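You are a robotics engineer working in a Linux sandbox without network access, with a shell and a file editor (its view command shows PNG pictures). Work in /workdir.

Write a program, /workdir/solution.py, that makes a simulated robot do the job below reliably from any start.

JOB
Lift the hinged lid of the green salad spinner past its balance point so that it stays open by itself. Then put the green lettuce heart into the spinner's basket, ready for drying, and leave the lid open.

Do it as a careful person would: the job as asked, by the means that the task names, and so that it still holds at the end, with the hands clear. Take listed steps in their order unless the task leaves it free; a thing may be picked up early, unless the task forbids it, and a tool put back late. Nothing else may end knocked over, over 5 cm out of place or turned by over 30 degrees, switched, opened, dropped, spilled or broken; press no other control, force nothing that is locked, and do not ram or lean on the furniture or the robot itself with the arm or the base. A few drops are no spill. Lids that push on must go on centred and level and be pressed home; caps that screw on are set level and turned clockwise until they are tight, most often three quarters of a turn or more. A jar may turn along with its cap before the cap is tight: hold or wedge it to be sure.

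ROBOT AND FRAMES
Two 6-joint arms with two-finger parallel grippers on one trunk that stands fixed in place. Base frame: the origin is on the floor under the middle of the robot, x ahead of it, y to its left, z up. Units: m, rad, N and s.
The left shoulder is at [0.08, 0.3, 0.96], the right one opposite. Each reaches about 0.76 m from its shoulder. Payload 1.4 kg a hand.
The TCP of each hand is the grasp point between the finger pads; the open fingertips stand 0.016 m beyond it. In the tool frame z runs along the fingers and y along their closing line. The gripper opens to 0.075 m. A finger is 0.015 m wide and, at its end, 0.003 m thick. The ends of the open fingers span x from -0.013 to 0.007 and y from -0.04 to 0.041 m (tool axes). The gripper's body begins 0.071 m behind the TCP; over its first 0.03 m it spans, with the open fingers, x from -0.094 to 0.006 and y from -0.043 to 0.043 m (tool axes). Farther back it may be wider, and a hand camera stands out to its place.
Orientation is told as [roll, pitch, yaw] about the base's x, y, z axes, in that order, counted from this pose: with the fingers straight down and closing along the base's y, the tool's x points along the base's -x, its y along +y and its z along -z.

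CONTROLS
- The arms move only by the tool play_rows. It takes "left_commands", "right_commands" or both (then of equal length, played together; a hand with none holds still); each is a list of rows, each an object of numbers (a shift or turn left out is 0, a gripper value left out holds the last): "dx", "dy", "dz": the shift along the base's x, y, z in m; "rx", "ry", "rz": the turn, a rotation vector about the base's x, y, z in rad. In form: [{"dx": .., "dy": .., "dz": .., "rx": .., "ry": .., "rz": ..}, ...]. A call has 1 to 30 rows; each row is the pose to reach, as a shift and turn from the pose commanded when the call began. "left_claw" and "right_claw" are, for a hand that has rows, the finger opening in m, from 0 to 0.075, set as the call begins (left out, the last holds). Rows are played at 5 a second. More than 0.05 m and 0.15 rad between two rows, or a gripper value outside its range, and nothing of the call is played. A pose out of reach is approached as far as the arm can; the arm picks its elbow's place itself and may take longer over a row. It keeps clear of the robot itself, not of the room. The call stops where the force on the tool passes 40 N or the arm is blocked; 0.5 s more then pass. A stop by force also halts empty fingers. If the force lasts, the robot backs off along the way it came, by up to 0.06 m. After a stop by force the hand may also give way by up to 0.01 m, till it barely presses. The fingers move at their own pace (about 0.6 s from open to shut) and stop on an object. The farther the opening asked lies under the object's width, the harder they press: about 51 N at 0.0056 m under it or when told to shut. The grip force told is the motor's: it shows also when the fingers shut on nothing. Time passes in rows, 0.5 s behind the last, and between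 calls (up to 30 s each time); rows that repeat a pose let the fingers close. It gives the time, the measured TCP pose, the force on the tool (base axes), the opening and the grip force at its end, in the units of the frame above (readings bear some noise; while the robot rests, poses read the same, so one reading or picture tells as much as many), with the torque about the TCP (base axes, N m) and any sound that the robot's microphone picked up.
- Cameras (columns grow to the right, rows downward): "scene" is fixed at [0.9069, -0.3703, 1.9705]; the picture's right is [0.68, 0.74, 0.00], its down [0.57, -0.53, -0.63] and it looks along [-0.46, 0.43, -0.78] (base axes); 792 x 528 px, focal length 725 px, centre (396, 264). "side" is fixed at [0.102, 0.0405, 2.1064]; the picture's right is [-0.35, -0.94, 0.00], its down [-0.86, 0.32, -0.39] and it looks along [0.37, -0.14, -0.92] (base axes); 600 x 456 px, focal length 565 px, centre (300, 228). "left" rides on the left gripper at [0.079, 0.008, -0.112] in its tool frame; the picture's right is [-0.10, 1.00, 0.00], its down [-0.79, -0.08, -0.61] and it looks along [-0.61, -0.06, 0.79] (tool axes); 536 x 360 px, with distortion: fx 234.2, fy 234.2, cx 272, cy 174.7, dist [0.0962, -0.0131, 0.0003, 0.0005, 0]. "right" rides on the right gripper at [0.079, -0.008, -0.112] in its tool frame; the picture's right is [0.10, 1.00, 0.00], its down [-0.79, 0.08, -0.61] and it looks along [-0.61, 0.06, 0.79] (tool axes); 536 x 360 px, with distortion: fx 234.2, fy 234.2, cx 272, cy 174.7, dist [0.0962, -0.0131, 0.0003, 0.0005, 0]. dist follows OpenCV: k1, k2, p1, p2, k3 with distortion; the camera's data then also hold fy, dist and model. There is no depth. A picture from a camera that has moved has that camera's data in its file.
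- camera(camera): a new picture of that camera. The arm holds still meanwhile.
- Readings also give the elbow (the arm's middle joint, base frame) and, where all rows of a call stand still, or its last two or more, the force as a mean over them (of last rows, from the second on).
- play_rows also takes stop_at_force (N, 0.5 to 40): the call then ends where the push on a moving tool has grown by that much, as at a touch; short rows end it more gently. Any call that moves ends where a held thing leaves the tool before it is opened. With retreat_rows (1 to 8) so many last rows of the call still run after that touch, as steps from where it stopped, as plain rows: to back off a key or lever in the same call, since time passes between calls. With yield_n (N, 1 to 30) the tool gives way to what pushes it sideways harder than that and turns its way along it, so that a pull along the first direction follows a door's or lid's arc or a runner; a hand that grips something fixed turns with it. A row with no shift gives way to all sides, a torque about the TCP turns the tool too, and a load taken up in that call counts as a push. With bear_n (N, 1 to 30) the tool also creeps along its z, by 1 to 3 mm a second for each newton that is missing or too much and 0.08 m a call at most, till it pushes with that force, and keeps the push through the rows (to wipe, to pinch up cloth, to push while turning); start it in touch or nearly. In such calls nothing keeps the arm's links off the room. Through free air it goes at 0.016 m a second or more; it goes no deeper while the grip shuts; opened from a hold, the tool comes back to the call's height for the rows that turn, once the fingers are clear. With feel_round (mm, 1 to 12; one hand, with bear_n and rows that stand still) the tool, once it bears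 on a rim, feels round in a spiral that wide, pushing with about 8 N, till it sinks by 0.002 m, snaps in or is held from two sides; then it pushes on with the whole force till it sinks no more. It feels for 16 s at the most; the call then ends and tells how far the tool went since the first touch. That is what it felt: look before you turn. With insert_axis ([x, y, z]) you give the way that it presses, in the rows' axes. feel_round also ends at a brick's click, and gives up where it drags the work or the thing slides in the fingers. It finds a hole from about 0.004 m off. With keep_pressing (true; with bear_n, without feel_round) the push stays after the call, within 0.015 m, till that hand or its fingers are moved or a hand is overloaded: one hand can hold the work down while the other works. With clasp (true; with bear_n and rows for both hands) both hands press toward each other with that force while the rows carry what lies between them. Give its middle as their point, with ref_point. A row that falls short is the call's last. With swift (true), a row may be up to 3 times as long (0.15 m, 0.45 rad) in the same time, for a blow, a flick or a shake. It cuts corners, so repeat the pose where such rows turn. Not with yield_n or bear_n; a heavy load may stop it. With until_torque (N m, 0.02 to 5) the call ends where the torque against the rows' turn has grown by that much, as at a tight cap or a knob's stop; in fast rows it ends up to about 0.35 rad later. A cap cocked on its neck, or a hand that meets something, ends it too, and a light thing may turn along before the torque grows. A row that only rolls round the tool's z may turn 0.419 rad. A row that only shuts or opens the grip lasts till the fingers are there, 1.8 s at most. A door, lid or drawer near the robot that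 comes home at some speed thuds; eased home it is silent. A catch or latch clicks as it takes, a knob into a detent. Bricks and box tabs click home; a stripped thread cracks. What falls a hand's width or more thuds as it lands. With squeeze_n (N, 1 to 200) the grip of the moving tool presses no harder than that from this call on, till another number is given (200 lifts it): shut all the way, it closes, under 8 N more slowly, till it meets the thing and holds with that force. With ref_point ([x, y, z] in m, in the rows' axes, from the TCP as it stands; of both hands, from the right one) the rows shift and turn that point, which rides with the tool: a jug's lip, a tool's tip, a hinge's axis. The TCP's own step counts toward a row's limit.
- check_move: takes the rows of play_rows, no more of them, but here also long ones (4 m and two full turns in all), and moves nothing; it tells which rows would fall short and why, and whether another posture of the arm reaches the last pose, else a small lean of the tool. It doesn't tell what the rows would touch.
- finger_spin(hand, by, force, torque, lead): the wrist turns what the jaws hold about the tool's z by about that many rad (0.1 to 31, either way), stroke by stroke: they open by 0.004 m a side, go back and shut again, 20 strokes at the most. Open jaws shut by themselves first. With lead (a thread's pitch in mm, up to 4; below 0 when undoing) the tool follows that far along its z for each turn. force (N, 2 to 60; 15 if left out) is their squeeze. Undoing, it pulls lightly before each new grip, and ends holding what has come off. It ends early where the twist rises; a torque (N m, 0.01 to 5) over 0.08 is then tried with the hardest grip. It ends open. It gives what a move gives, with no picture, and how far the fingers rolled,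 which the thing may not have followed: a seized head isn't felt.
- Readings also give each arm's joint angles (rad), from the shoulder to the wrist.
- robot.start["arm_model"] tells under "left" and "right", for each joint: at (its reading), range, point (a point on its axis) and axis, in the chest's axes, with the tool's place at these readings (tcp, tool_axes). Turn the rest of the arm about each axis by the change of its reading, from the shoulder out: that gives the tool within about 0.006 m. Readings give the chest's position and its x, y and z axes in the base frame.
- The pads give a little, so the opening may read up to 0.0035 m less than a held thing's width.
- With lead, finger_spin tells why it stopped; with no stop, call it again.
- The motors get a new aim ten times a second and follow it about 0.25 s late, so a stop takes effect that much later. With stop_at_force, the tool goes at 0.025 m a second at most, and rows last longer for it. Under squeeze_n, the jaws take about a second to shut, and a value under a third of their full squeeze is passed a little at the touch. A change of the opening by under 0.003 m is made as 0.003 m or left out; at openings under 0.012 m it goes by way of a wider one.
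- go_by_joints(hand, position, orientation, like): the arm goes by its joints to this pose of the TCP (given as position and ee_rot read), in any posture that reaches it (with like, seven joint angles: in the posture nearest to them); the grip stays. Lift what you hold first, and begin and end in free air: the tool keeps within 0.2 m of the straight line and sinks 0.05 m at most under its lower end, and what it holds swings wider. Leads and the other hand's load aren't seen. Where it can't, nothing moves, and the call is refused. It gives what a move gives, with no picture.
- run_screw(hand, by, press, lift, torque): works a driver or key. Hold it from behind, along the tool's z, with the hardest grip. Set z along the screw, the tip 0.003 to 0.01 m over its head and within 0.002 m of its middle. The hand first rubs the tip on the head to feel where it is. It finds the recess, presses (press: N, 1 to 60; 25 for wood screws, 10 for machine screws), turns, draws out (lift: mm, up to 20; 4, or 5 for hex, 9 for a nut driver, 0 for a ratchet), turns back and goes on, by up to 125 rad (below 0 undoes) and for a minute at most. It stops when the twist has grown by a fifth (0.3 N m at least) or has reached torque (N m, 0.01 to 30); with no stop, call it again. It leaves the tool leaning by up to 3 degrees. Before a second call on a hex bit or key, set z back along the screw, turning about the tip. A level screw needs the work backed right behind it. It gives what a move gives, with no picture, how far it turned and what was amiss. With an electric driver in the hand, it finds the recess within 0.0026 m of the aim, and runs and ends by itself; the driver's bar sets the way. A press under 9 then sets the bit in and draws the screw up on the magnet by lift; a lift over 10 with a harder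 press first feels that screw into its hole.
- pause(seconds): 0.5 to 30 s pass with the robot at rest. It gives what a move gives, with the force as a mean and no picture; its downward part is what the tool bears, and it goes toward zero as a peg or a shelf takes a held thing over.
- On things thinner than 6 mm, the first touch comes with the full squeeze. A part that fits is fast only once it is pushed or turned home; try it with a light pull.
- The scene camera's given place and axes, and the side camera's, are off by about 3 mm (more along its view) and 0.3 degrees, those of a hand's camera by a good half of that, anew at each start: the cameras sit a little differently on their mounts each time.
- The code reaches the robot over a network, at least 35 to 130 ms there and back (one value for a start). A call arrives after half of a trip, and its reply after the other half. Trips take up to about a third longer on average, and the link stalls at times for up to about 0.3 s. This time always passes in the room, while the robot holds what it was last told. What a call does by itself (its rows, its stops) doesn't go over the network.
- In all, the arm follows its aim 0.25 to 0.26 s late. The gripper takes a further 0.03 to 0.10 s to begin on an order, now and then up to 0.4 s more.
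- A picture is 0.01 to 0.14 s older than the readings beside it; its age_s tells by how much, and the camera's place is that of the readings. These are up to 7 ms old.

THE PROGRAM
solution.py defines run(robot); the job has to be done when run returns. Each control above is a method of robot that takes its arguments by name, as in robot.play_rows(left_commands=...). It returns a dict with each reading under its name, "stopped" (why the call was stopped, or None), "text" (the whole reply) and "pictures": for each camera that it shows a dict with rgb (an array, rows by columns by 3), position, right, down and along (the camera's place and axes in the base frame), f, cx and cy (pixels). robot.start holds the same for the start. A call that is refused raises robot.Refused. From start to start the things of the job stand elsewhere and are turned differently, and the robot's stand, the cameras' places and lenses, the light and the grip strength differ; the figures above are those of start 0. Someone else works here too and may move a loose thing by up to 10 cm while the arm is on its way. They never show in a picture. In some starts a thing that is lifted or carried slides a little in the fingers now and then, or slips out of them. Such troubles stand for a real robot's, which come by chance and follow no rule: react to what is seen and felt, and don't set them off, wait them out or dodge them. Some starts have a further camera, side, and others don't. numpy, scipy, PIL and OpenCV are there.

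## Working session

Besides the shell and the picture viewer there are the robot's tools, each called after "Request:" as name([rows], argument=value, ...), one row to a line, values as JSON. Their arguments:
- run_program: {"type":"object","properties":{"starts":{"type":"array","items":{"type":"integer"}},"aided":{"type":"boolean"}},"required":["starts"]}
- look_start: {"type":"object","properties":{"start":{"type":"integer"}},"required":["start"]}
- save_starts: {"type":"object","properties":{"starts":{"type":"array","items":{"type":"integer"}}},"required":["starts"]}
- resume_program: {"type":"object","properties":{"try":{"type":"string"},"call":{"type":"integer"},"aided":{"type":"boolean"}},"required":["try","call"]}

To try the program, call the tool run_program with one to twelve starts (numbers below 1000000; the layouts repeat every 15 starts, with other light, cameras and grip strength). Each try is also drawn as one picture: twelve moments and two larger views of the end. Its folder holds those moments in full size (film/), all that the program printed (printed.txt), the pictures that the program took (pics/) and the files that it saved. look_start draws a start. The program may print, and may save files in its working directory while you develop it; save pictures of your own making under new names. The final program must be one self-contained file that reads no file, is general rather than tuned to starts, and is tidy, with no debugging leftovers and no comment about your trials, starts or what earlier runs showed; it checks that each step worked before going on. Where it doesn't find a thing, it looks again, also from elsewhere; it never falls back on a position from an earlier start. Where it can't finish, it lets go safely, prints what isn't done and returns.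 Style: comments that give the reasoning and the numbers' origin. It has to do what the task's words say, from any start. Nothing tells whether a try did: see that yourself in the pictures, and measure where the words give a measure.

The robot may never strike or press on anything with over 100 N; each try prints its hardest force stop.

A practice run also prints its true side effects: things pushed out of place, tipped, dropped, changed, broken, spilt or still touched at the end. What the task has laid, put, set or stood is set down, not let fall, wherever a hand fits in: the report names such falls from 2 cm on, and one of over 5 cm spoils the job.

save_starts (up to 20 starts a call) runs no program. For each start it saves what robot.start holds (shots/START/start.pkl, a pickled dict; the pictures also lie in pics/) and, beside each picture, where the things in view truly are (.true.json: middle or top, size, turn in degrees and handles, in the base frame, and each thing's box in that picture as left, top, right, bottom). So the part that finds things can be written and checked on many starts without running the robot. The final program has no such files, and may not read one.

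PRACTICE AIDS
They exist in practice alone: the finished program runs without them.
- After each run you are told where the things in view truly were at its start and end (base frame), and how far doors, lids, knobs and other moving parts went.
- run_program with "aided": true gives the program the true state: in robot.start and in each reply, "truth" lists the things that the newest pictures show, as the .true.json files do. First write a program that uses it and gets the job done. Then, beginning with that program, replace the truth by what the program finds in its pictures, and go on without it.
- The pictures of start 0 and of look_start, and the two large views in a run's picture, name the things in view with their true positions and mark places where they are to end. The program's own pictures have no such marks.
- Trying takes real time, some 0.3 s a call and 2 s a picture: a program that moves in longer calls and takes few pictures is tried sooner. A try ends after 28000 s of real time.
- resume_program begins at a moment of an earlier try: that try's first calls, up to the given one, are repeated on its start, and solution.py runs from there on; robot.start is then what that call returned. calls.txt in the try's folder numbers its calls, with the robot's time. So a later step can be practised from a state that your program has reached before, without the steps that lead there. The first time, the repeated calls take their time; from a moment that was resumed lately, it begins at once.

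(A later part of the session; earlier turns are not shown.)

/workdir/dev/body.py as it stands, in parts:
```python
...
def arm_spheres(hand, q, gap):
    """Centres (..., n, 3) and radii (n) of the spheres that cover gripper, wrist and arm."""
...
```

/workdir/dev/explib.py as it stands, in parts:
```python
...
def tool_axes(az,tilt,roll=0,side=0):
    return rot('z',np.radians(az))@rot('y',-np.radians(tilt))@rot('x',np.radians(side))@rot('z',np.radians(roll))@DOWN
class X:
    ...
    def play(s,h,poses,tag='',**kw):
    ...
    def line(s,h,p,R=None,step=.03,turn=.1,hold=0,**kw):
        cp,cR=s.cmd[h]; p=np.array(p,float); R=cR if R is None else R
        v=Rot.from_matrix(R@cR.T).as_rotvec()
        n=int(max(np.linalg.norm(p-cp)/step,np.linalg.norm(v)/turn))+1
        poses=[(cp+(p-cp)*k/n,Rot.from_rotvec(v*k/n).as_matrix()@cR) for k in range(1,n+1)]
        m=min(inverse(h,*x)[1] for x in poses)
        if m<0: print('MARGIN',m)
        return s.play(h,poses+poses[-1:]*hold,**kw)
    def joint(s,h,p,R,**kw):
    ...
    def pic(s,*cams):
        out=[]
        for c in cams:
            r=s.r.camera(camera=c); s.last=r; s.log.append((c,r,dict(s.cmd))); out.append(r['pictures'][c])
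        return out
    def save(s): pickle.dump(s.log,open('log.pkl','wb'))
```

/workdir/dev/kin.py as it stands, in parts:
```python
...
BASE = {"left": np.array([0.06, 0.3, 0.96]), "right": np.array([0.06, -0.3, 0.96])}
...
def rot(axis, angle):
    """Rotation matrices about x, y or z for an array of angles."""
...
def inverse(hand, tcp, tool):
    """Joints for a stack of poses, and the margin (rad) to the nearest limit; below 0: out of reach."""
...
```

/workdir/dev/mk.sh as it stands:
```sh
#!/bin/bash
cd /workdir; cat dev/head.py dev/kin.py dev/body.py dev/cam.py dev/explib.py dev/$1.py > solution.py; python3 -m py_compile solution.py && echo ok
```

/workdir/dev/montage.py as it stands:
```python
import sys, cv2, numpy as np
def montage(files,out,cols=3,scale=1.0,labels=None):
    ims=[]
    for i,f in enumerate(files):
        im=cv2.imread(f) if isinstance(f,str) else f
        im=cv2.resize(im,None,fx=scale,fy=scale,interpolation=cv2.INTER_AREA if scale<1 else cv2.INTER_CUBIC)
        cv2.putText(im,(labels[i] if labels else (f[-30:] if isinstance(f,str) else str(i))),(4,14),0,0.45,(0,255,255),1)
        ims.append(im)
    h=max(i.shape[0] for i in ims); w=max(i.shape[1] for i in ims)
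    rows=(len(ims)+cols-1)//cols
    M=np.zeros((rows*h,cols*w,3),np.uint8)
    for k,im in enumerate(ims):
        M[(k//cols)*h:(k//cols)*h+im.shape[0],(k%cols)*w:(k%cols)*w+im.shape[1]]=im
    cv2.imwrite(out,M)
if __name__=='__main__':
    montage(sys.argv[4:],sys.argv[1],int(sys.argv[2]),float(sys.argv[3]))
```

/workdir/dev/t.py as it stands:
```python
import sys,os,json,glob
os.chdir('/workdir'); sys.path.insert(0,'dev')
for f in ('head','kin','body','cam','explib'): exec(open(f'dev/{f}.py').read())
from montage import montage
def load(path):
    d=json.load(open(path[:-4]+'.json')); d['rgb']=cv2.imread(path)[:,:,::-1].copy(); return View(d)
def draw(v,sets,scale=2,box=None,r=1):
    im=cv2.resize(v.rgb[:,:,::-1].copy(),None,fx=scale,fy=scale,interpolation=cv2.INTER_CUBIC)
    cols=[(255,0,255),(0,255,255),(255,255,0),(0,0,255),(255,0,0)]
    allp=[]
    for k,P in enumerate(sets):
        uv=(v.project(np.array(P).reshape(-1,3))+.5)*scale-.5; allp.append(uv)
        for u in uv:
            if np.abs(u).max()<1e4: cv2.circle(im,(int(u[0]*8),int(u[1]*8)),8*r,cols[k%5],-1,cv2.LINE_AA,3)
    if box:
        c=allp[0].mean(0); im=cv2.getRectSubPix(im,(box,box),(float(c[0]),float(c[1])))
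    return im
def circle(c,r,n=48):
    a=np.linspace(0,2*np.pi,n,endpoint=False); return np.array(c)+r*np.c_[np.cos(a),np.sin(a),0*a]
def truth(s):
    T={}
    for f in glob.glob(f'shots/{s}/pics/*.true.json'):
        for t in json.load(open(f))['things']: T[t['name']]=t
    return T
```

```bash
cd /workdir; cat >> dev/explib.py <<'E'
def lidpt(C,th,s,w,h): return np.array([C[0]+.125,C[1],1.071])+rot('y',np.radians(th))@np.array([-s,w,h])
def tr(r,name):
    t=r['truth']; t=t['things'] if isinstance(t,dict) else t
    return next((x for x in t if x['name']==name),None)
E
python3 - <<'E'
s=open('/workdir/dev/explib.py').read()
s=s.replace("r=s.r.camera(camera=c); s.last=r; s.log.append((c,r,dict(s.cmd)))","r=s.r.camera(camera=c); s.seen=r; s.log.append((c,r,dict(s.cmd),s.last))")
open('/workdir/dev/explib.py','w').write(s)
E
cat > dev/e2.py <<'E'
def run(robot):
    x=X(robot)
    print(robot.start['truth'] if not isinstance(robot.start['truth'],list) else 'list')
    C=tr(robot.start,'spinner basket')['centre']
    A,B='right','left'; sg=1
    H=lidpt(C,0,.227,0,.019)
    up=np.array([0,0,.008])
    x.joint(A,[0.30,-0.35,1.2],tool_axes(0,60))
    x.joint(A,H+[-.08,0,.08],tool_axes(0,60)); x.pic(A)
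    x.line(A,H+[-.06,0,.0]+up,tool_axes(0,80)); x.pic(A,'scene','side')
    x.line(A,H+up,step=.01); x.pic(A,'scene','side')
    x.line(A,H+up,hold=5,**{A+'_claw':0.0},squeeze_n=20); x.pic(A)
    x.play(A,[(lidpt(C,th,.227,0,.019)+up,tool_axes(0,80+th*.2)) for th in np.arange(2,29,2.)])
    x.pic(A,'scene','side'); print(tr(x.seen,'salad spinner lid'))
    az=-45
    R=tool_axes(az,85)
    tip=lidpt(C,20,.165,.075,-.004)
    x.joint(B,tip-.10*R[:,2]+up,R,**{B+'_claw':0.0}); x.pic(B)
    x.line(B,tip-.016*R[:,2]+up,R,step=.015); x.pic(B,'scene','side')
    tip=lidpt(C,26,.165,.075,-.004)
    x.line(B,tip-.016*R[:,2]+up,R,step=.005); x.pic('scene');print(tr(x.seen,'salad spinner lid'))
    x.line(A,x.cmd[A][0],hold=3,**{A+'_claw':0.075}); x.pic('scene');print(tr(x.seen,'salad spinner lid'))
    x.line(A,x.cmd[A][0]+[-.08,-.02,.02]); x.joint(A,[0.30,-0.35,1.2],tool_axes(0,60))
    for a,b in ((26,50),(50,75),(75,85),(85,90),(90,95)):
        P=[]
        for th in np.linspace(a,b,int((b-a)/4)+2)[1:]:
            k=(th-26)/74
            R=tool_axes(az+k*22,85+20*k); P.append((lidpt(C,th,.165-.025*k,.075-.01*k,-.004)-.016*R[:,2]+up,R))
        x.play(B,P); x.pic('scene');print(tr(x.seen,'salad spinner lid'))
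    x.line(B,x.cmd[B][0]-.08*R[:,2]); x.pic(B,'scene','side');print(tr(x.seen,'salad spinner lid'))
    x.joint(B,[.45,.12,1.2],tool_axes(-35,60),**{B+'_claw':0.075}); x.pic(B)
    x.joint(B,[.52,.04,1.15],tool_axes(-35,60,90)); x.pic(B)
    x.joint(B,[.35,.3,1.2],tool_axes(0,60)); x.pic('scene','side')
    x.save()
E
dev/mk.sh e2
```

```text
ok
```

Request:
run_program(starts=[5], aided=true)

```text
start 5: the program ran to its end; ended at 50 s after 50 calls; force stops 0; side effects: none; picture: runs/004_start5/film.png
truly, at the start (base frame, m): salad spinner lid middle [0.545, 0.0, 1.072], turned to -0.0 degrees (shut 0.0, open 100.0); lettuce heart middle [0.636, 0.244, 0.931], turned -32.0 degrees; felt waxing pad middle [0.46, 0.401, 0.925], turned 97.0 degrees; market tray middle [0.5, -0.5, 0.93], turned 90.0 degrees; comfrey packet middle [0.58, 0.52, 0.909], turned 86.0 degrees; spinner basket middle [0.55, 0.0, 0.986], turned to 0.0 degrees (shut 0.0, open 360.0); salad spinner middle [0.55, -0.015, 0.983], turned -90.0 degrees; salad spinner crank middle [0.55, -0.195, 0.977], turned to 0.0 degrees (shut 0.0, open 360.0)
truly, at the end (base frame, m): salad spinner lid middle [0.688, -0.013, 1.201], turned to 91.2 degrees (shut 0.0, open 100.0); lettuce heart middle [0.636, 0.244, 0.931], turned -32.0 degrees; spinner basket top [0.559, -0.006, 0.954], turned -93.0 degrees; felt waxing pad middle [0.46, 0.401, 0.925], turned 97.0 degrees; salad spinner crank middle [0.548, -0.2, 0.977], turned to 0.0 degrees (shut 0.0, open 360.0); market tray middle [0.5, -0.5, 0.93], turned 90.0 degrees; spinner basket middle [0.559, -0.006, 0.986], turned to 0.0 degrees (shut 0.0, open 360.0); comfrey packet middle [0.58, 0.52, 0.909], turned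 86.0 degrees
truly, parts that move: salad spinner lid turns from 0 (shut) to 100 (open) degrees: -0 at the start, -0 to 91.2 on the way, 91.2 at the end; spinner basket turns from 0 (shut) to 360 (open) degrees: 0 at the start, 0 to 0 on the way, 0 at the end; salad spinner crank turns from 0 (shut) to 360 (open) degrees: 0 at the start, 0 to 0 on the way, 0 at the end; bottle capper lever turns from 0 (shut) to 53 (open) degrees: -0 at the start, -0 to -0 on the way, -0 at the end; soap press lever turns from 0 (shut) to 53 (open) degrees: -0 at the start, -0 to -0 on the way, -0 at the end; spinner basket turns from 0 (shut) to 360 (open) degrees: 0 at the start, 0 to 0 on the way, 0 at the end
 stop None
 left t 33.6 pos [0.5567 0.0856 1.1939] err_mm [-1.8  4.  -2.3] rot_deg [0.5 0.4 0.2] F [-5.5, 1.7, -1.6] gap 0.0 43.2 stop None
{'name': 'salad spinner lid', 'centre': [0.598, -0.008, 1.168], 'handles': [[0.547, -0.005, 1.253]], 'moves': 'turns', 'axis': [0.05, 1.0, 0.0], 'pivot': [0.684, -0.012, 1.071], 'now': 48.1, 'shut_open': [0.0, 100.0]}
 left t 35.8 pos [0.6136 0.0748 1.2122] err_mm [-5.5 -1.6 -6.9] rot_deg [ 0.7  1.4 -1.1] F [-7.0, 3.1, -2.7] gap 0.0 42.9 stop None
{'name': 'salad spinner lid', 'centre': [0.641, -0.01, 1.194], 'handles': [[0.625, -0.009, 1.291]], 'moves': 'turns', 'axis': [0.05, 1.0, 0.0], 'pivot': [0.684, -0.012, 1.071], 'now': 70.1, 'shut_open': [0.0, 100.0]}
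 left t 37.2 pos [0.64   0.072  1.2192] err_mm [-4.4 -2.3 -0.9] rot_deg [ 0.2  0.6 -0.9] F [-7.7, 2.4, -3.7] gap 0.0 42.8 stop None
{'name': 'salad spinner lid', 'centre': [0.665, -0.011, 1.2], 'handles': [[0.669, -0.011, 1.298]], 'moves': 'turns', 'axis': [0.05, 1.0, 0.0], 'pivot': [0.684, -0.012, 1.071], 'now': 81.3, 'shut_open': [0.0, 100.0]}
 left t 38.4 pos [0.6526 0.0725 1.2203] err_mm [-4.3 -0.7  1.3] rot_deg [ 0.2  0.6 -1. ] F [-11.2, 4.3, -3.7] gap 0.0 42.6 stop None
{'name': 'salad spinner lid', 'centre': [0.678, -0.012, 1.201], 'handles': [[0.69, -0.012, 1.299]], 'moves': 'turns', 'axis': [0.05, 1.0, 0.0], 'pivot': [0.684, -0.012, 1.071], 'now': 86.8, 'shut_open': [0.0, 100.0]}
 left t 39.5 pos [0.6625 0.0693 1.2206] err_mm [-6.7 -2.8  3.9] rot_deg [ 0.   0.3 -1.4] F [-5.0, 2.3, -0.9] gap 0.0 42.9 stop None
{'name': 'salad spinner lid', 'centre': [0.688, -0.013, 1.201], 'handles': [[0.708, -0.015, 1.298]], 'moves': 'turns', 'axis': [0.06, 1.0, 0.0], 'pivot': [0.684, -0.013, 1.071], 'now': 91.2, 'shut_open': [0.0, 100.0]}
 left t 40.9 pos [0.6    0.1011 1.1963] err_mm [ 1.5 -3.2 -1.5] rot_deg [ 0.1  0.4 -0.4] F [7.5, -3.1, 1.1] gap 0.0 42.8 stop None
{'name': 'salad spinner lid', 'centre': [0.688, -0.013, 1.201], 'handles': [[0.708, -0.015, 1.298]], 'moves': 'turns', 'axis': [0.06, 1.0, 0.0], 'pivot': [0.684, -0.013, 1.071], 'now': 91.2, 'shut_open': [0.0, 100.0]}
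 left t 43.3 pos [0.454  0.1207 1.1937] err_mm [ 4.   0.7 -6.3] rot_deg [0.  0.4 0.3] F [3.1, -1.6, 1.4] gap 0.0747 0.0 stop None
 left t 46.7 pos [0.5187 0.0414 1.1589] err_mm [-1.3  1.4  8.9] rot_deg [-0.1 -1.   0.1] F [3.2, -1.0, 4.4] gap 0.0747 0.0 stop None
 left t 49.6 pos [0.3522 0.298  1.2033] err_mm [ 2.2 -2.   3.3] rot_deg [-0.3 -0.6 -0.3] F [0.9, -1.0, 4.0] gap 0.0747 0.1 stop None
```

```bash
cd /workdir; head -20 runs/004_start5/printed.txt | cut -c1-260; ls runs/004_start5/pics | grep png | tr '\n' ' '; python3 dev/montage.py view/a.png 4 0.9 $(ls runs/004_start5/pics/*{right,left}.png | grep -v 000_ )
```

```text
list
 right t 2.4 pos [ 0.3001 -0.3518  1.1954] err_mm [ 0.1 -1.8 -4.6] rot_deg [-0.2  0.7 -0.5] F [-1.2, -2.0, -3.4] gap 0.075 0.0 stop None
 right t 5.8 pos [0.368  0.0005 1.1717] err_mm [-0.   0.5  1.7] rot_deg [0.1 0.  0.6] F [0.1, -2.3, -3.6] gap 0.075 0.0 stop None
 right t 7.6 pos [0.3897 0.0037 1.0949] err_mm [ 1.7  3.7 -3.1] rot_deg [-0.1  0.5 -0.1] F [2.8, 5.7, 2.2] gap 0.075 0.0 stop None
 right t 10.1 pos [ 0.4461 -0.0009  1.0957] err_mm [-1.9 -0.9 -2.3] rot_deg [-0.3  0.4 -0.4] F [-3.5, -4.3, -1.5] gap 0.075 0.1 stop None
 right t 14.1 pos [ 0.4482 -0.0034  1.0978] err_mm [ 0.2 -3.4 -0.2] rot_deg [-0.7 -0.1 -0.9] F [-1.8, -0.9, 0.5] gap 0.0498 16.6 stop None
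 right t 17.6 pos [ 0.481  -0.0044  1.1897] err_mm [ -2.5  -4.4 -12.6] rot_deg [-1.9  2.  -0.8] F [-4.1, -5.9, -5.3] gap 0.0498 18.0 stop None
{'name': 'salad spinner lid', 'centre': [0.557, 0.001, 1.126], 'handles': [[0.477, 0.001, 1.183]], 'moves': 'turns', 'axis': [0.01, 1.0, 0.0], 'pivot': [0.675, 0.0, 1.071], 'now': 24.6, 'shut_open': [0.0, 100.0]}
 left t 21.4 pos [0.4483 0.1468 1.1375] err_mm [ 0.2  1.4 -2.9] rot_deg [-0.1  0.6  0.6] F [6.5, -0.1, 3.4] gap 0.0 43.0 stop None
 left t 23.3 pos [0.5015 0.091  1.1323] err_mm [-5.8  4.7 -0.8] rot_deg [ 0.2  0.6 -0.1] F [-11.3, 6.2, -3.5] gap 0.0 43.0 stop None
 left t 25.2 pos [0.505  0.0897 1.1337] err_mm [ -8.7   3.4 -15.4] rot_deg [ 1.   3.3 -0.3] F [-10.1, 4.8, -4.8] gap 0.0 43.4 stop None
{'name': 'salad spinner lid', 'centre': [0.564, -0.007, 1.127], 'handles': [[0.484, -0.004, 1.184]], 'moves': 'turns', 'axis': [0.03, 1.0, 0.0], 'pivot': [0.682, -0.01, 1.071], 'now': 25.0, 'shut_open': [0.0, 100.0]}
 right t 26.9 pos [ 0.4851 -0.0025  1.1947] err_mm [ 1.6 -2.5 -7.6] rot_deg [-1.   0.7 -0.9] F [-1.0, -1.5, -1.8] gap 0.075 0.1 stop None
{'name': 'salad spinner lid', 'centre': [0.565, -0.006, 1.128], 'handles': [[0.485, -0.004, 1.186]], 'moves': 'turns', 'axis': [0.03, 1.0, 0.0], 'pivot': [0.682, -0.01, 1.071], 'now': 25.5, 'shut_open': [0.0, 100.0]}
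 right t 28.3 pos [ 0.4062 -0.0159  1.2224] err_mm [2.7 4.1 0.1] rot_deg [-0.2 -0.3  0.1] F [2.8, 5.0, 3.1] gap 0.075 0.1 stop None
 right t 31.5 pos [ 0.3007 -0.3516  1.1988] err_mm [ 0.7 -1.6 -1.2] rot_deg [-0.1 -0.5 -0.5] F [1.0, 2.1, -0.9] gap 0.075 0.1 stop None
 left t 33.6 pos [0.5567 0.0856 1.1939] err_mm [-1.8  4.  -2.3] rot_deg [0.5 0.4 0.2] F [-5.5, 1.7, -1.6] gap 0.0 43.2 stop None
{'name': 'salad spinner lid', 'centre': [0.598, -0.008, 1.168], 'handles': [[0.547, -0.005, 1.253]], 'moves': 'turns', 'axis': [0.05, 1.0, 0.0], 'pivot': [0.684, -0.012, 1.071], 'now': 48.1, 'shut_open': [0.0, 100.0]}
 left t 35.8 pos [0.6136 0.0748 1.2122] err_mm [-5.5 -1.6 -6.9] rot_deg [ 0.7  1.4 -1.1] F [-7.0, 3.1, -2.7] gap 0.0 42.9 stop None
{'name': 'salad spinner lid', 'centre': [0.641, -0.01, 1.194], 'handles': [[0.625, -0.009, 1.291]], 'moves': 'turns', 'axis': [0.05, 1.0, 0.0], 'pivot': [0.684, -0.012, 1.071], 'now': 70.1, 'shut_open': [0.0, 100.0]}
000_left.png 000_right.png 000_scene.png 000_side.png 004_right.png 006_right.png 007_scene.png 008_side.png 010_right.png 011_scene.png 012_side.png 014_right.png 017_right.png 018_scene.png 019_side.png 021_left.png 024_left.png 025_scene.png 026_side.png 028_scene.png 030_scene.png 035_scene.png 037_scene.png 039_scene.png 041_scene.png 043_scene.png 045_left.png 046_scene.png 047_side.png 049_left.png 052_left.png 054_scene.png 055_side.png 
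```

View /workdir/view/a.png

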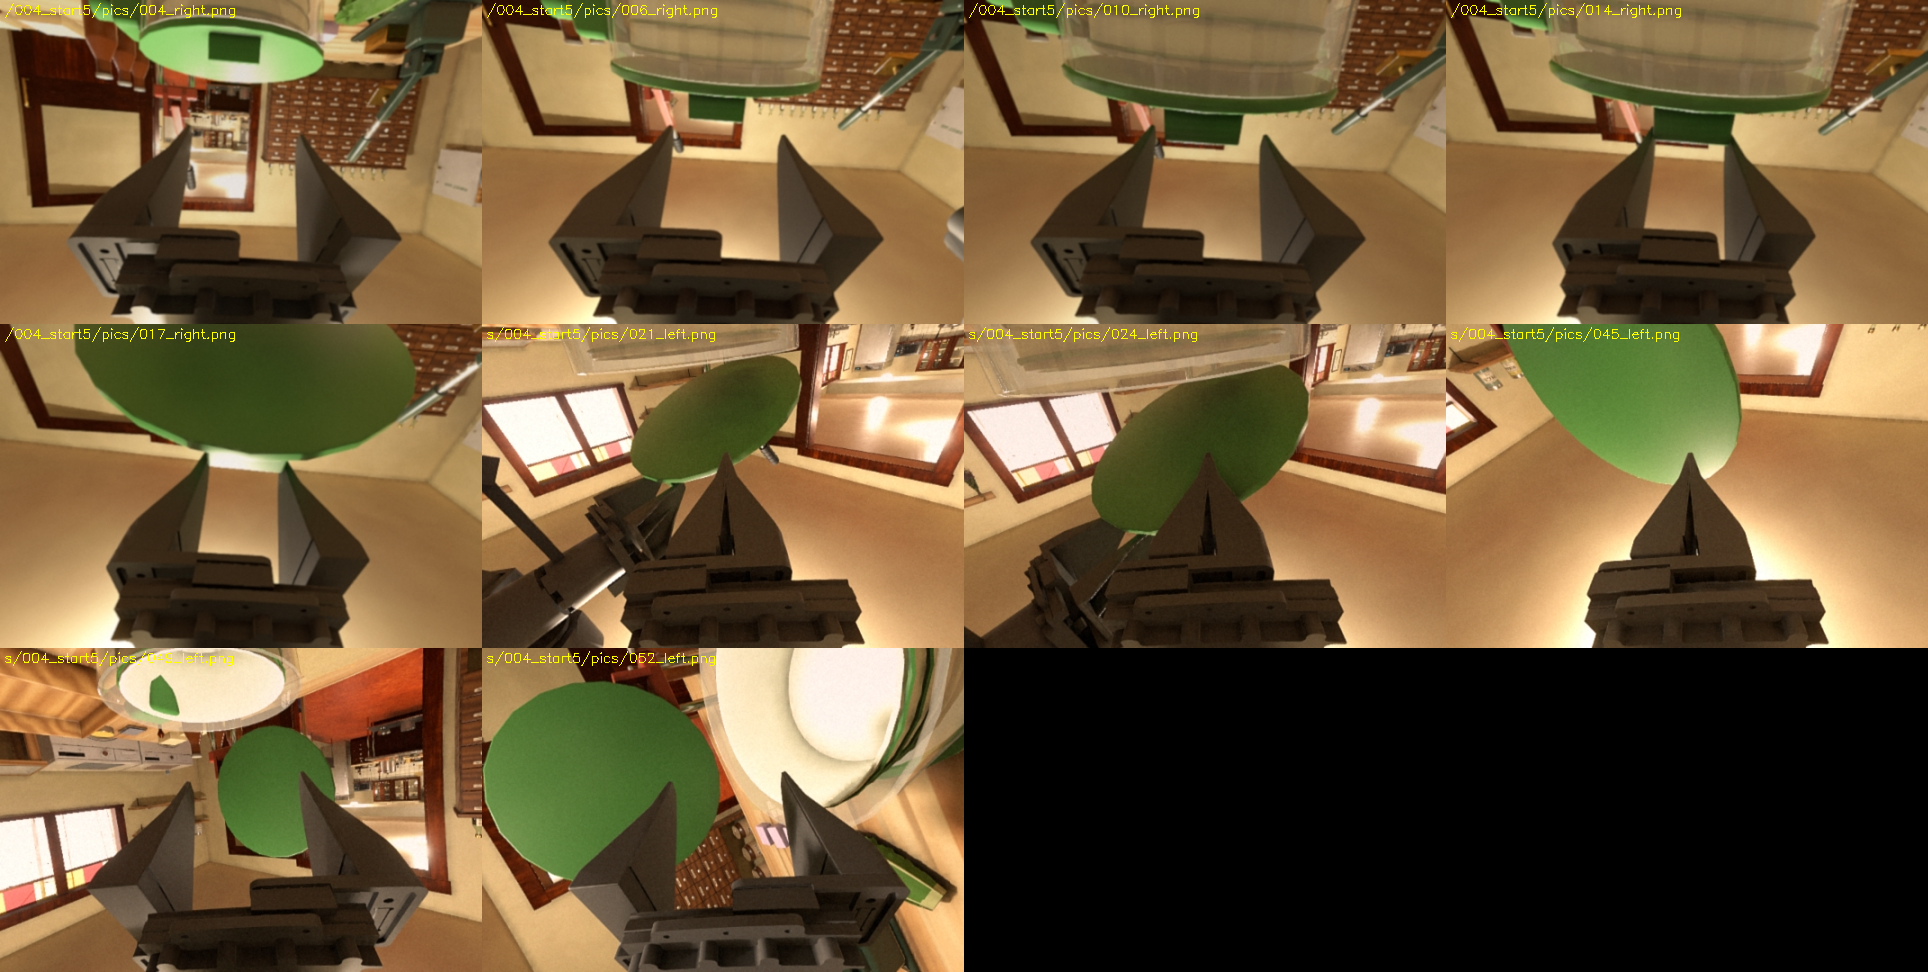

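View /workdir/runs/004_start5/film.png

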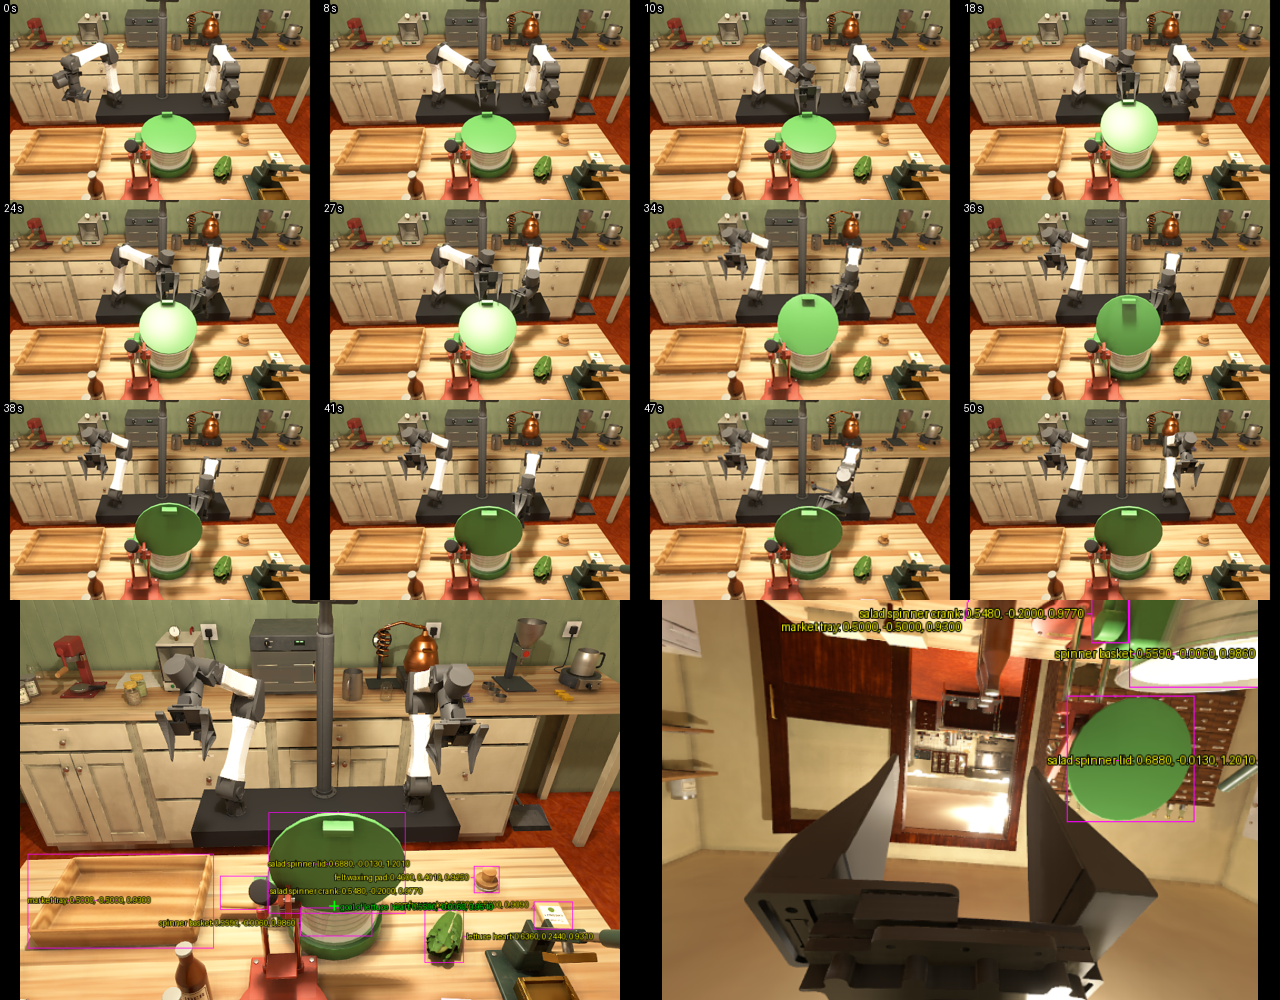

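```bash
cd /workdir; cat > dev/a3.py <<'E'
exec(open('dev/t.py').read())
v=load('runs/004_start5/pics/055_side.png'); C=np.array([.559,-.006,0])
a=draw(v,[circle(C+[0,0,1.065],.115),circle(C+[0,0,1.05],.10),circle(C+[0,0,.954],.075)],5,900,1)
v=load('runs/004_start5/pics/052_left.png')
b=draw(v,[circle(C+[0,0,1.065],.115),circle(C+[0,0,1.05],.10),circle(C+[0,0,.954],.075)],3)[:900,700:1600]
v=load('runs/004_start5/pics/006_right.png')
c=cv2.resize(v.rgb[:200,100:436,::-1],None,fx=2.68,fy=2.68,interpolation=cv2.INTER_CUBIC)
v=load('runs/004_start5/pics/049_left.png')
d=cv2.resize(v.rgb[:200,70:406,::-1],None,fx=2.68,fy=2.68,interpolation=cv2.INTER_CUBIC)
cv2.imwrite('view/a.png',np.vstack([np.hstack([a,b]),np.hstack([c[:400,:900],d[:400,:900]])]))
E
python3 dev/a3.py
```

```text
(no output)
```

View /workdir/view/a.png

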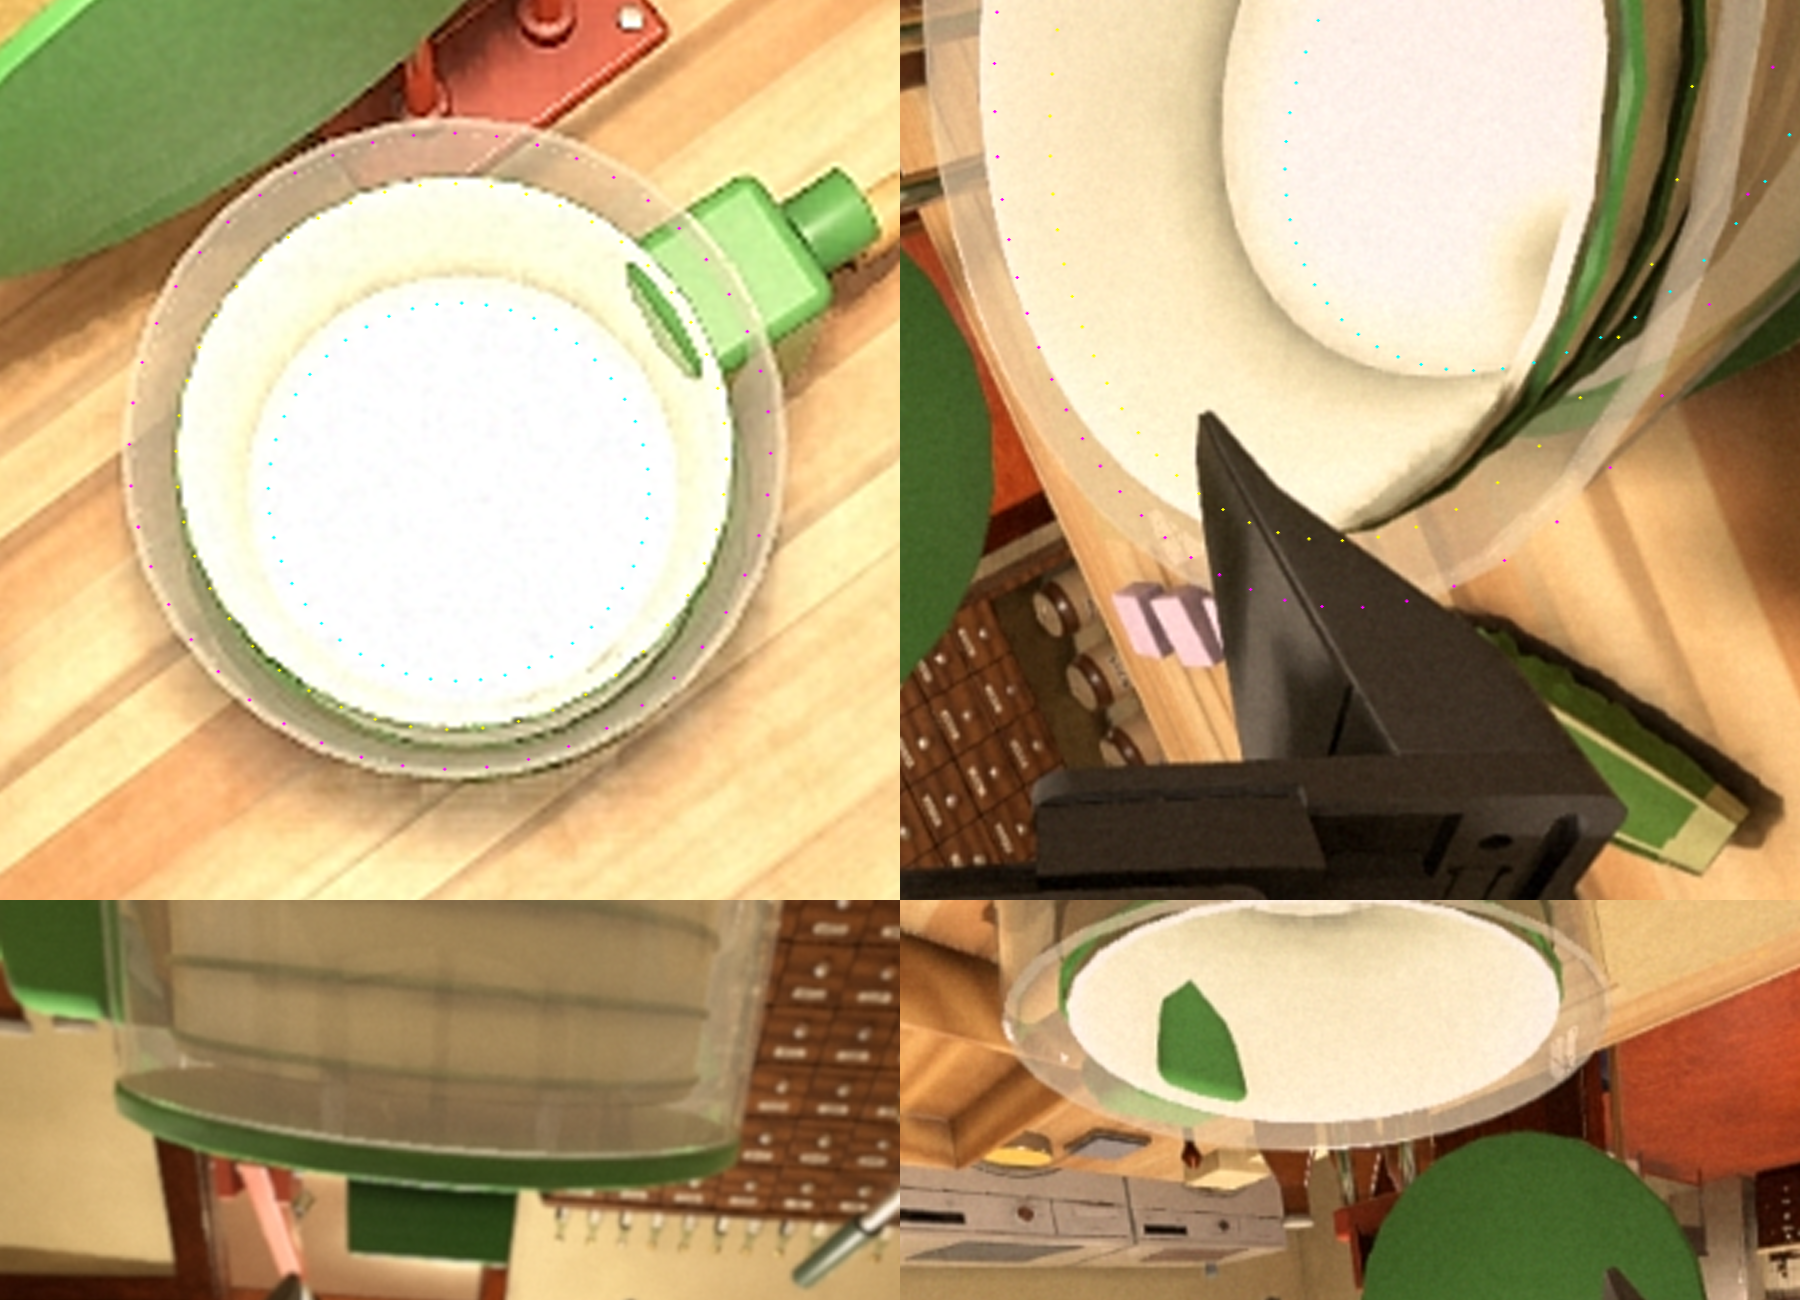

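```bash
cd /workdir
cat > dev/a4.py <<'E'
exec(open('dev/t.py').read())
def spinner_dist(P,C):
    r=np.hypot(P[...,0]-C[0],P[...,1]-C[1]); z=P[...,2]
    def box(dr,dz): return np.hypot(np.maximum(dr,0),np.maximum(dz,0))+np.minimum(np.maximum(dr,dz),0)
    inner=0.085+0.012*np.clip((z-.954)/.096,0,1)
    d=np.minimum(box(np.maximum(inner-r,r-.12),z-1.052),box(np.maximum(.113-r,r-.12),z-1.066))
    d=np.minimum(d,box(r-.12,z-.954))
    L=(P-np.array([C[0]+.125,C[1],1.071]))@rot('y',np.radians(98))
    d=np.minimum(d,box(np.hypot(L[...,0]+.125,L[...,1])-.121,np.abs(L[...,2])-.005))
    return np.minimum(d,z-.9)
if __name__=='__main__':
  for C,h in (((.55,.05),'left'),((.55,0),'left'),((.55,-.05),'left'),((.55,-.1),'left'),((.6,-.15),'left'),((.55,-.1),'right'),((.6,-.15),'right')):
    d=np.array(C)-BASE[h][:2]; az=np.degrees(np.arctan2(d[1],d[0]))
    T,S,Ro=np.meshgrid(np.arange(10,66,2.5),np.arange(-40,41,5.),np.arange(-115,116,7.5),indexing='ij')
    T,S,Ro=T.ravel(),S.ravel(),Ro.ravel()
    R=tool_axes(az,T,Ro,S)
    al=np.arctan(-R[:,2,0]/R[:,2,2])
    print(C,h,'r=%.3f'%np.hypot(*d))
    for lift,off in ((0,0),(0.012,0),(0.012,.012),(0.025,.012)):
        c=np.array([C[0]-off*np.cos(np.radians(az)),C[1]-off*np.sin(np.radians(az)),.985+lift])
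        q,m=inverse(h,c+0*R[:,0],R); ok=m>.05
        if not ok.any(): print('  none'); continue
        P,rad=arm_spheres(h,q[ok],.075); cl=(spinner_dist(P,C)-rad).min(-1)
        s=''
        for a in range(-60,61,15):
            k=np.abs(np.degrees(al[ok])-a)<7.5
            if k.any():
                j=np.where(k)[0][cl[k].argmax()]; s+=' %d:%.0f(t%.0f s%.0f r%.0f)'%(a,cl[j]*1e3,T[ok][j],S[ok][j],Ro[ok][j])
        print('  ',lift,off,s)
E
python3 dev/a4.py
```

```text
(0.55, 0.05) left r=0.550
   0 0  -60:-15(t48 s-30 r-18) -45:-9(t32 s-20 r-32) -30:-5(t30 s-10 r-25) -15:-11(t30 s10 r65) 0:-20(t18 s10 r102) 15:-22(t18 s0 r-115) 30:-26(t35 s-25 r88) 45:-32(t28 s30 r-115) 60:-41(t65 s-40 r110)
   0.012 0  -60:-13(t58 s-5 r-2) -45:-5(t35 s-25 r-40) -30:-5(t42 s-10 r28) -15:-7(t28 s-5 r-55) 0:-19(t22 s-5 r-85) 15:-21(t45 s-20 r80) 30:-23(t28 s15 r-108) 45:-30(t28 s30 r-115) 60:-41(t65 s40 r-115)
   0.012 0.012  -60:-6(t48 s30 r5) -45:-5(t42 s0 r-18) -30:1(t30 s5 r-25) -15:-2(t28 s5 r50) 0:-14(t22 s15 r110) 15:-16(t28 s-5 r-115) 30:-23(t28 s20 r-115) 45:-33(t65 s0 r-115) 60:-33(t65 s25 r-115)
   0.025 0.012  -60:-5(t52 s10 r-2) -45:2(t38 s10 r-2) -30:6(t35 s10 r-25) -15:5(t25 s-10 r-62) 0:-10(t22 s-5 r-85) 15:-14(t20 s5 r-100) 30:-21(t32 s25 r-115) 45:-21(t28 s30 r-115) 60:-33(t65 s25 r-115)
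(0.55, 0) left r=0.575
   0 0  -60:-15(t48 s-30 r-18) -45:-9(t38 s10 r-2) -30:-6(t35 s0 r-32) -15:-11(t30 s10 r65) 0:-22(t30 s0 r-85) 15:-23(t40 s0 r-100) 30:-26(t35 s-25 r88) 45:-32(t28 s30 r-115) 60:-41(t65 s-40 r110)
   0.012 0  -60:-13(t58 s-5 r-2) -45:-5(t42 s5 r-10) -30:-5(t42 s-10 r28) -15:-12(t28 s-20 r-85) 0:-21(t50 s0 r95) 15:-21(t45 s-20 r80) 30:-23(t28 s15 r-108) 45:-30(t28 s30 r-115) 60:-41(t65 s40 r-115)
   0.012 0.012  -60:-6(t48 s30 r5) -45:-5(t42 s0 r-18) -30:-1(t32 s0 r-40) -15:-7(t30 s-5 r-55) 0:-14(t22 s15 r110) 15:-16(t28 s-5 r-115) 30:-23(t28 s20 r-115) 45:-33(t65 s0 r-115) 60:-33(t65 s25 r-115)
   0.025 0.012  -60:-5(t52 s10 r-2) -45:2(t38 s10 r-2) -30:6(t35 s0 r-32) -15:2(t32 s0 r50) 0:-13(t22 s10 r110) 15:-14(t28 s5 r-115) 30:-21(t32 s25 r-115) 45:-21(t28 s30 r-115) 60:-33(t65 s25 r-115)
(0.55, -0.05) left r=0.602
   0 0  -60:-15(t48 s-30 r-18) -45:-11(t42 s0 r-32) -30:-7(t38 s-5 r-48) -15:-17(t32 s-15 r-78) 0:-22(t32 s10 r95) 15:-23(t40 s0 r-100) 30:-26(t38 s-20 r95) 45:-34(t38 s25 r-115) 60:-41(t65 s-40 r110)
   0.012 0  -60:-13(t58 s-5 r-2) -45:-5(t42 s5 r-10) -30:-5(t42 s-10 r28) -15:-17(t35 s10 r72) 0:-21(t50 s0 r95) 15:-21(t45 s-20 r80) 30:-24(t32 s10 r-115) 45:-32(t38 s25 r-115) 60:-41(t65 s40 r-115)
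   0.012 0.012  -60:-6(t48 s30 r5) -45:-5(t42 s0 r-18) -30:-4(t38 s0 r-40) -15:-14(t28 s-25 r-108) 0:-16(t30 s-10 r-115) 15:-16(t28 s-5 r-115) 30:-23(t40 s5 r-115) 45:-33(t65 s0 r-115) 60:-33(t65 s25 r-115)
   0.025 0.012  -60:-5(t52 s10 r-2) -45:-0(t42 s0 r-32) -30:2(t42 s10 r-32) -15:-6(t35 s-10 r-70) 0:-13(t35 s5 r88) 15:-14(t28 s5 r-115) 30:-21(t32 s25 r-115) 45:-25(t38 s25 r-115) 60:-33(t65 s25 r-115)
(0.55, -0.1) left r=0.633
   0 0  -60:-15(t50 s-25 r-18) -45:-13(t48 s0 r-25) -30:-12(t45 s-5 r-48) -15:-22(t38 s10 r88) 0:-23(t48 s5 r-85) 15:-23(t40 s0 r-100) 30:-26(t40 s-10 r110) 45:-35(t40 s25 r-115) 60:-41(t65 s-40 r110)
   0.012 0  -60:-13(t58 s-5 r-2) -45:-5(t48 s0 r-40) -30:-8(t45 s-5 r-48) -15:-22(t42 s0 r72) 0:-21(t50 s0 r95) 15:-21(t48 s0 r-100) 30:-25(t42 s5 r-115) 45:-34(t40 s25 r-115) 60:-41(t65 s40 r-115)
   0.012 0.012  -60:-6(t50 s-25 r-32) -45:-5(t45 s0 r-32) -30:-6(t42 s10 r50) -15:-15(t38 s20 r88) 0:-16(t32 s-5 r-108) 15:-18(t32 s5 r110) 30:-23(t40 s5 r-115) 45:-33(t65 s0 r-115) 60:-33(t65 s25 r-115)
   0.025 0.012  -60:-5(t52 s10 r-2) -45:-2(t48 s5 r-25) -30:-1(t45 s-5 r-48) -15:-13(t38 s-20 r-92) 0:-15(t38 s5 r88) 15:-16(t35 s5 r110) 30:-21(t38 s15 r-115) 45:-27(t40 s25 r-115) 60:-33(t65 s25 r-115)
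(0.6, -0.15) left r=0.703
   0 0  -60:-16(t65 s0 r-18) -45:-18(t60 s10 r50) -30:-25(t55 s10 r80) -15:-27(t55 s-15 r-85) 0:-28(t52 s10 r95) 15:-29(t52 s-10 r-108) 30:-31(t50 s-5 r-115) 45:-39(t55 s10 r-115) 60:-42(t65 s25 r-115)
   0.012 0  -60:-14(t62 s-10 r-48) -45:-19(t62 s0 r-48) -30:-23(t60 s-5 r72) -15:-22(t55 s-15 r-92) 0:-23(t52 s-15 r-100) 15:-27(t52 s-15 r-108) 30:-31(t52 s0 r110) 45:-38(t55 s10 r-115) 60:-42(t65 s25 r-115)
   0.012 0.012  -60:-8(t62 s0 r-25) -45:-13(t60 s0 r42) -30:-19(t55 s5 r72) -15:-21(t55 s-5 r-78) 0:-23(t52 s-10 r-92) 15:-26(t50 s5 r102) 30:-33(t65 s-10 r-115) 45:-33(t65 s0 r-115) 60:-33(t65 s25 r-115)
   0.025 0.012  -60:-7(t62 s0 r-25) -45:-10(t60 s-5 r-48) -30:-16(t58 s5 r65) -15:-20(t55 s5 r80) 0:-21(t55 s0 r-85) 15:-23(t55 s5 r-92) 30:-25(t50 s-5 r-115) 45:-33(t65 s0 r-115) 60:-33(t65 s25 r-115)
(0.55, -0.1) right r=0.529
   0 0  -60:-15(t48 s-30 r-32) -45:-9(t32 s-20 r-25) -30:-5(t28 s-15 r-25) -15:-10(t20 s10 r72) 0:-17(t15 s-10 r-100) 15:-22(t18 s5 r-100) 30:-26(t35 s-25 r88) 45:-32(t18 s35 r-115) 60:-41(t65 s-40 r110)
   0.012 0  -60:-13(t58 s0 r-2) -45:-5(t40 s15 r28) -30:-5(t28 s-15 r-25) -15:-3(t22 s10 r65) 0:-18(t18 s-10 r-100) 15:-21(t45 s-20 r80) 30:-23(t28 s15 r-108) 45:-30(t28 s30 r-115) 60:-41(t65 s40 r-115)
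   0.012 0.012  -60:-6(t50 s20 r20) -45:-5(t40 s-10 r-10) -30:1(t25 s-10 r-10) -15:-1(t25 s10 r-18) 0:-14(t22 s15 r110) 15:-16(t28 s-5 r-115) 30:-23(t28 s20 r-115) 45:-33(t65 s0 r-115) 60:-33(t65 s25 r-115)
   0.025 0.012  -60:-4(t52 s-5 r-2) -45:2(t32 s-20 r-25) -30:6(t28 s-5 r28) -15:9(t25 s0 r42) 0:-6(t20 s0 r-70) 15:-13(t15 s-5 r110) 30:-21(t32 s25 r-115) 45:-21(t28 s30 r-115) 60:-33(t65 s25 r-115)
(0.6, -0.15) right r=0.560
   0 0  -60:-15(t48 s-30 r-32) -45:-9(t32 s-20 r-25) -30:-6(t32 s-5 r12) -15:-11(t30 s-5 r-55) 0:-21(t20 s-10 r-100) 15:-23(t40 s0 r-100) 30:-26(t35 s-25 r88) 45:-32(t28 s30 r-115) 60:-41(t65 s-40 r110)
   0.012 0  -60:-13(t58 s0 r-2) -45:-5(t40 s15 r28) -30:-6(t42 s-5 r-40) -15:-9(t28 s10 r65) 0:-21(t20 s15 r110) 15:-21(t45 s-20 r80) 30:-23(t28 s15 r-108) 45:-30(t28 s30 r-115) 60:-41(t65 s40 r-115)
   0.012 0.012  -60:-6(t50 s20 r20) -45:-5(t40 s-10 r-10) -30:-0(t30 s0 r28) -15:-4(t28 s5 r50) 0:-14(t22 s15 r110) 15:-16(t28 s-5 r-115) 30:-23(t28 s20 r-115) 45:-33(t65 s0 r-115) 60:-33(t65 s25 r-115)
   0.025 0.012  -60:-4(t52 s-5 r-2) -45:2(t32 s-20 r-25) -30:6(t32 s0 r20) -15:4(t30 s0 r-48) 0:-13(t22 s10 r110) 15:-14(t28 s5 r-115) 30:-21(t32 s25 r-115) 45:-21(t28 s30 r-115) 60:-33(t65 s25 r-115)
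```

```bash
cd /workdir; cat > dev/a5.py <<'E'
exec(open('dev/a4.py').read().split("if __name__")[0])
rng=np.random.default_rng(0)
def score(h,C,az,al,d,X,fall,gap=.07):
    R=tool_axes(az,X[:,0],X[:,2],X[:,1])
    u=R@np.array([np.cos(al),0,np.sin(al)])
    c=np.c_[X[:,3:5]/1000+C,np.full(len(X),.985+fall)]
    tcp=c+d*u-.004*R[:,:,2]
    q,m=inverse(h,tcp,R)
    P,rad=arm_spheres(h,q,gap); cl=(spinner_dist(P,C)-rad).min(-1)
    L=c[:,None]+u[:,None]*np.array([-.052,-.025,0,.025,.052])[:,None]
    lc=(spinner_dist(L,C)-np.array([.018,.028,.031,.028,.018])).min(-1)
    return np.minimum(np.minimum(cl,lc+.012),m*.1),np.degrees(np.arcsin(u[:,2]))
for C,h in (((.55,0),'left'),((.55,-.1),'left')):
  dd=np.array(C)-BASE[h][:2]; az=np.degrees(np.arctan2(dd[1],dd[0]))
  for fall in (.015,):
    print(C,h,fall)
    for al in (-50,-35,-20,0,20):
      s=''
      for d in (-.02,0,.015,.03):
        X=rng.uniform([10,-40,-115,-25,-25],[65,40,115,25,25],(3000,5))
        for it in range(8):
            sc,p=score(h,C,az,np.radians(al),d,X,fall); k=np.argsort(-sc)[:30]; best=X[k[0]],sc[k[0]],p[k[0]]
            X=np.r_[X[k],np.repeat(X[k],15,0)+rng.normal(0,1,(450,5))*[3,4,8,4,4]*.8**it]
        s+=' | d%.0f: %.0f t%.0f s%.0f r%.0f p%.0f'%(d*1e3,best[1]*1e3,*best[0][:3],best[2])
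      print('  al',al,s)
E
time python3 dev/a5.py
```

```text
(0.55, 0) left 0.015
  al -50  | d-20: 6 t29 s-9 r-89 p35 | d0: 15 t32 s4 r-48 p27 | d15: 18 t34 s-3 r-56 p24 | d30: 20 t35 s-2 r-51 p23
  al -35  | d-20: 3 t31 s-6 r-48 p8 | d0: 12 t32 s1 r-71 p20 | d15: 18 t33 s-3 r-79 p21 | d30: 20 t34 s-5 r-74 p17
  al -20  | d-20: 4 t32 s-11 r-48 p-9 | d0: 11 t31 s-6 r-55 p-3 | d15: 16 t33 s0 r-76 p9 | d30: 19 t32 s-3 r-76 p7
  al 0  | d-20: 9 t37 s-5 r-18 p-36 | d0: 11 t31 s-1 r-48 p-21 | d15: 14 t31 s0 r-59 p-15 | d30: 17 t31 s-2 r-94 p1
  al 20  | d-20: 9 t32 s-3 r-56 p-37 | d0: 11 t31 s1 r-55 p-34 | d15: 12 t31 s-6 r-98 p-18 | d30: 15 t30 s-4 r111 p-5
(0.55, -0.1) left 0.015
  al -50  | d-20: -2 t44 s0 r7 p6 | d0: 12 t44 s3 r-86 p33 | d15: 15 t45 s7 r-75 p28 | d30: 13 t45 s-2 r81 p29
  al -35  | d-20: -1 t43 s-11 r-42 p-4 | d0: 11 t44 s-6 r-102 p28 | d15: 15 t47 s-7 r-101 p26 | d30: 17 t46 s-1 r-84 p19
  al -20  | d-20: 2 t50 s-3 r0 p-30 | d0: 8 t45 s-18 r-111 p16 | d15: 13 t47 s-15 r-109 p17 | d30: 16 t46 s5 r-85 p13
  al 0  | d-20: 6 t46 s-3 r-27 p-41 | d0: 5 t43 s-5 r-69 p-18 | d15: 10 t45 s-7 r-101 p3 | d30: 15 t45 s5 r-101 p11
  al 20  | d-20: 6 t46 s-8 r-60 p-40 | d0: 6 t43 s-5 r-70 p-32 | d15: 8 t44 s-8 r-103 p-11 | d30: 12 t44 s-3 r112 p2
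real	0m2.295s
user	0m2.230s
sys	0m0.199s
```

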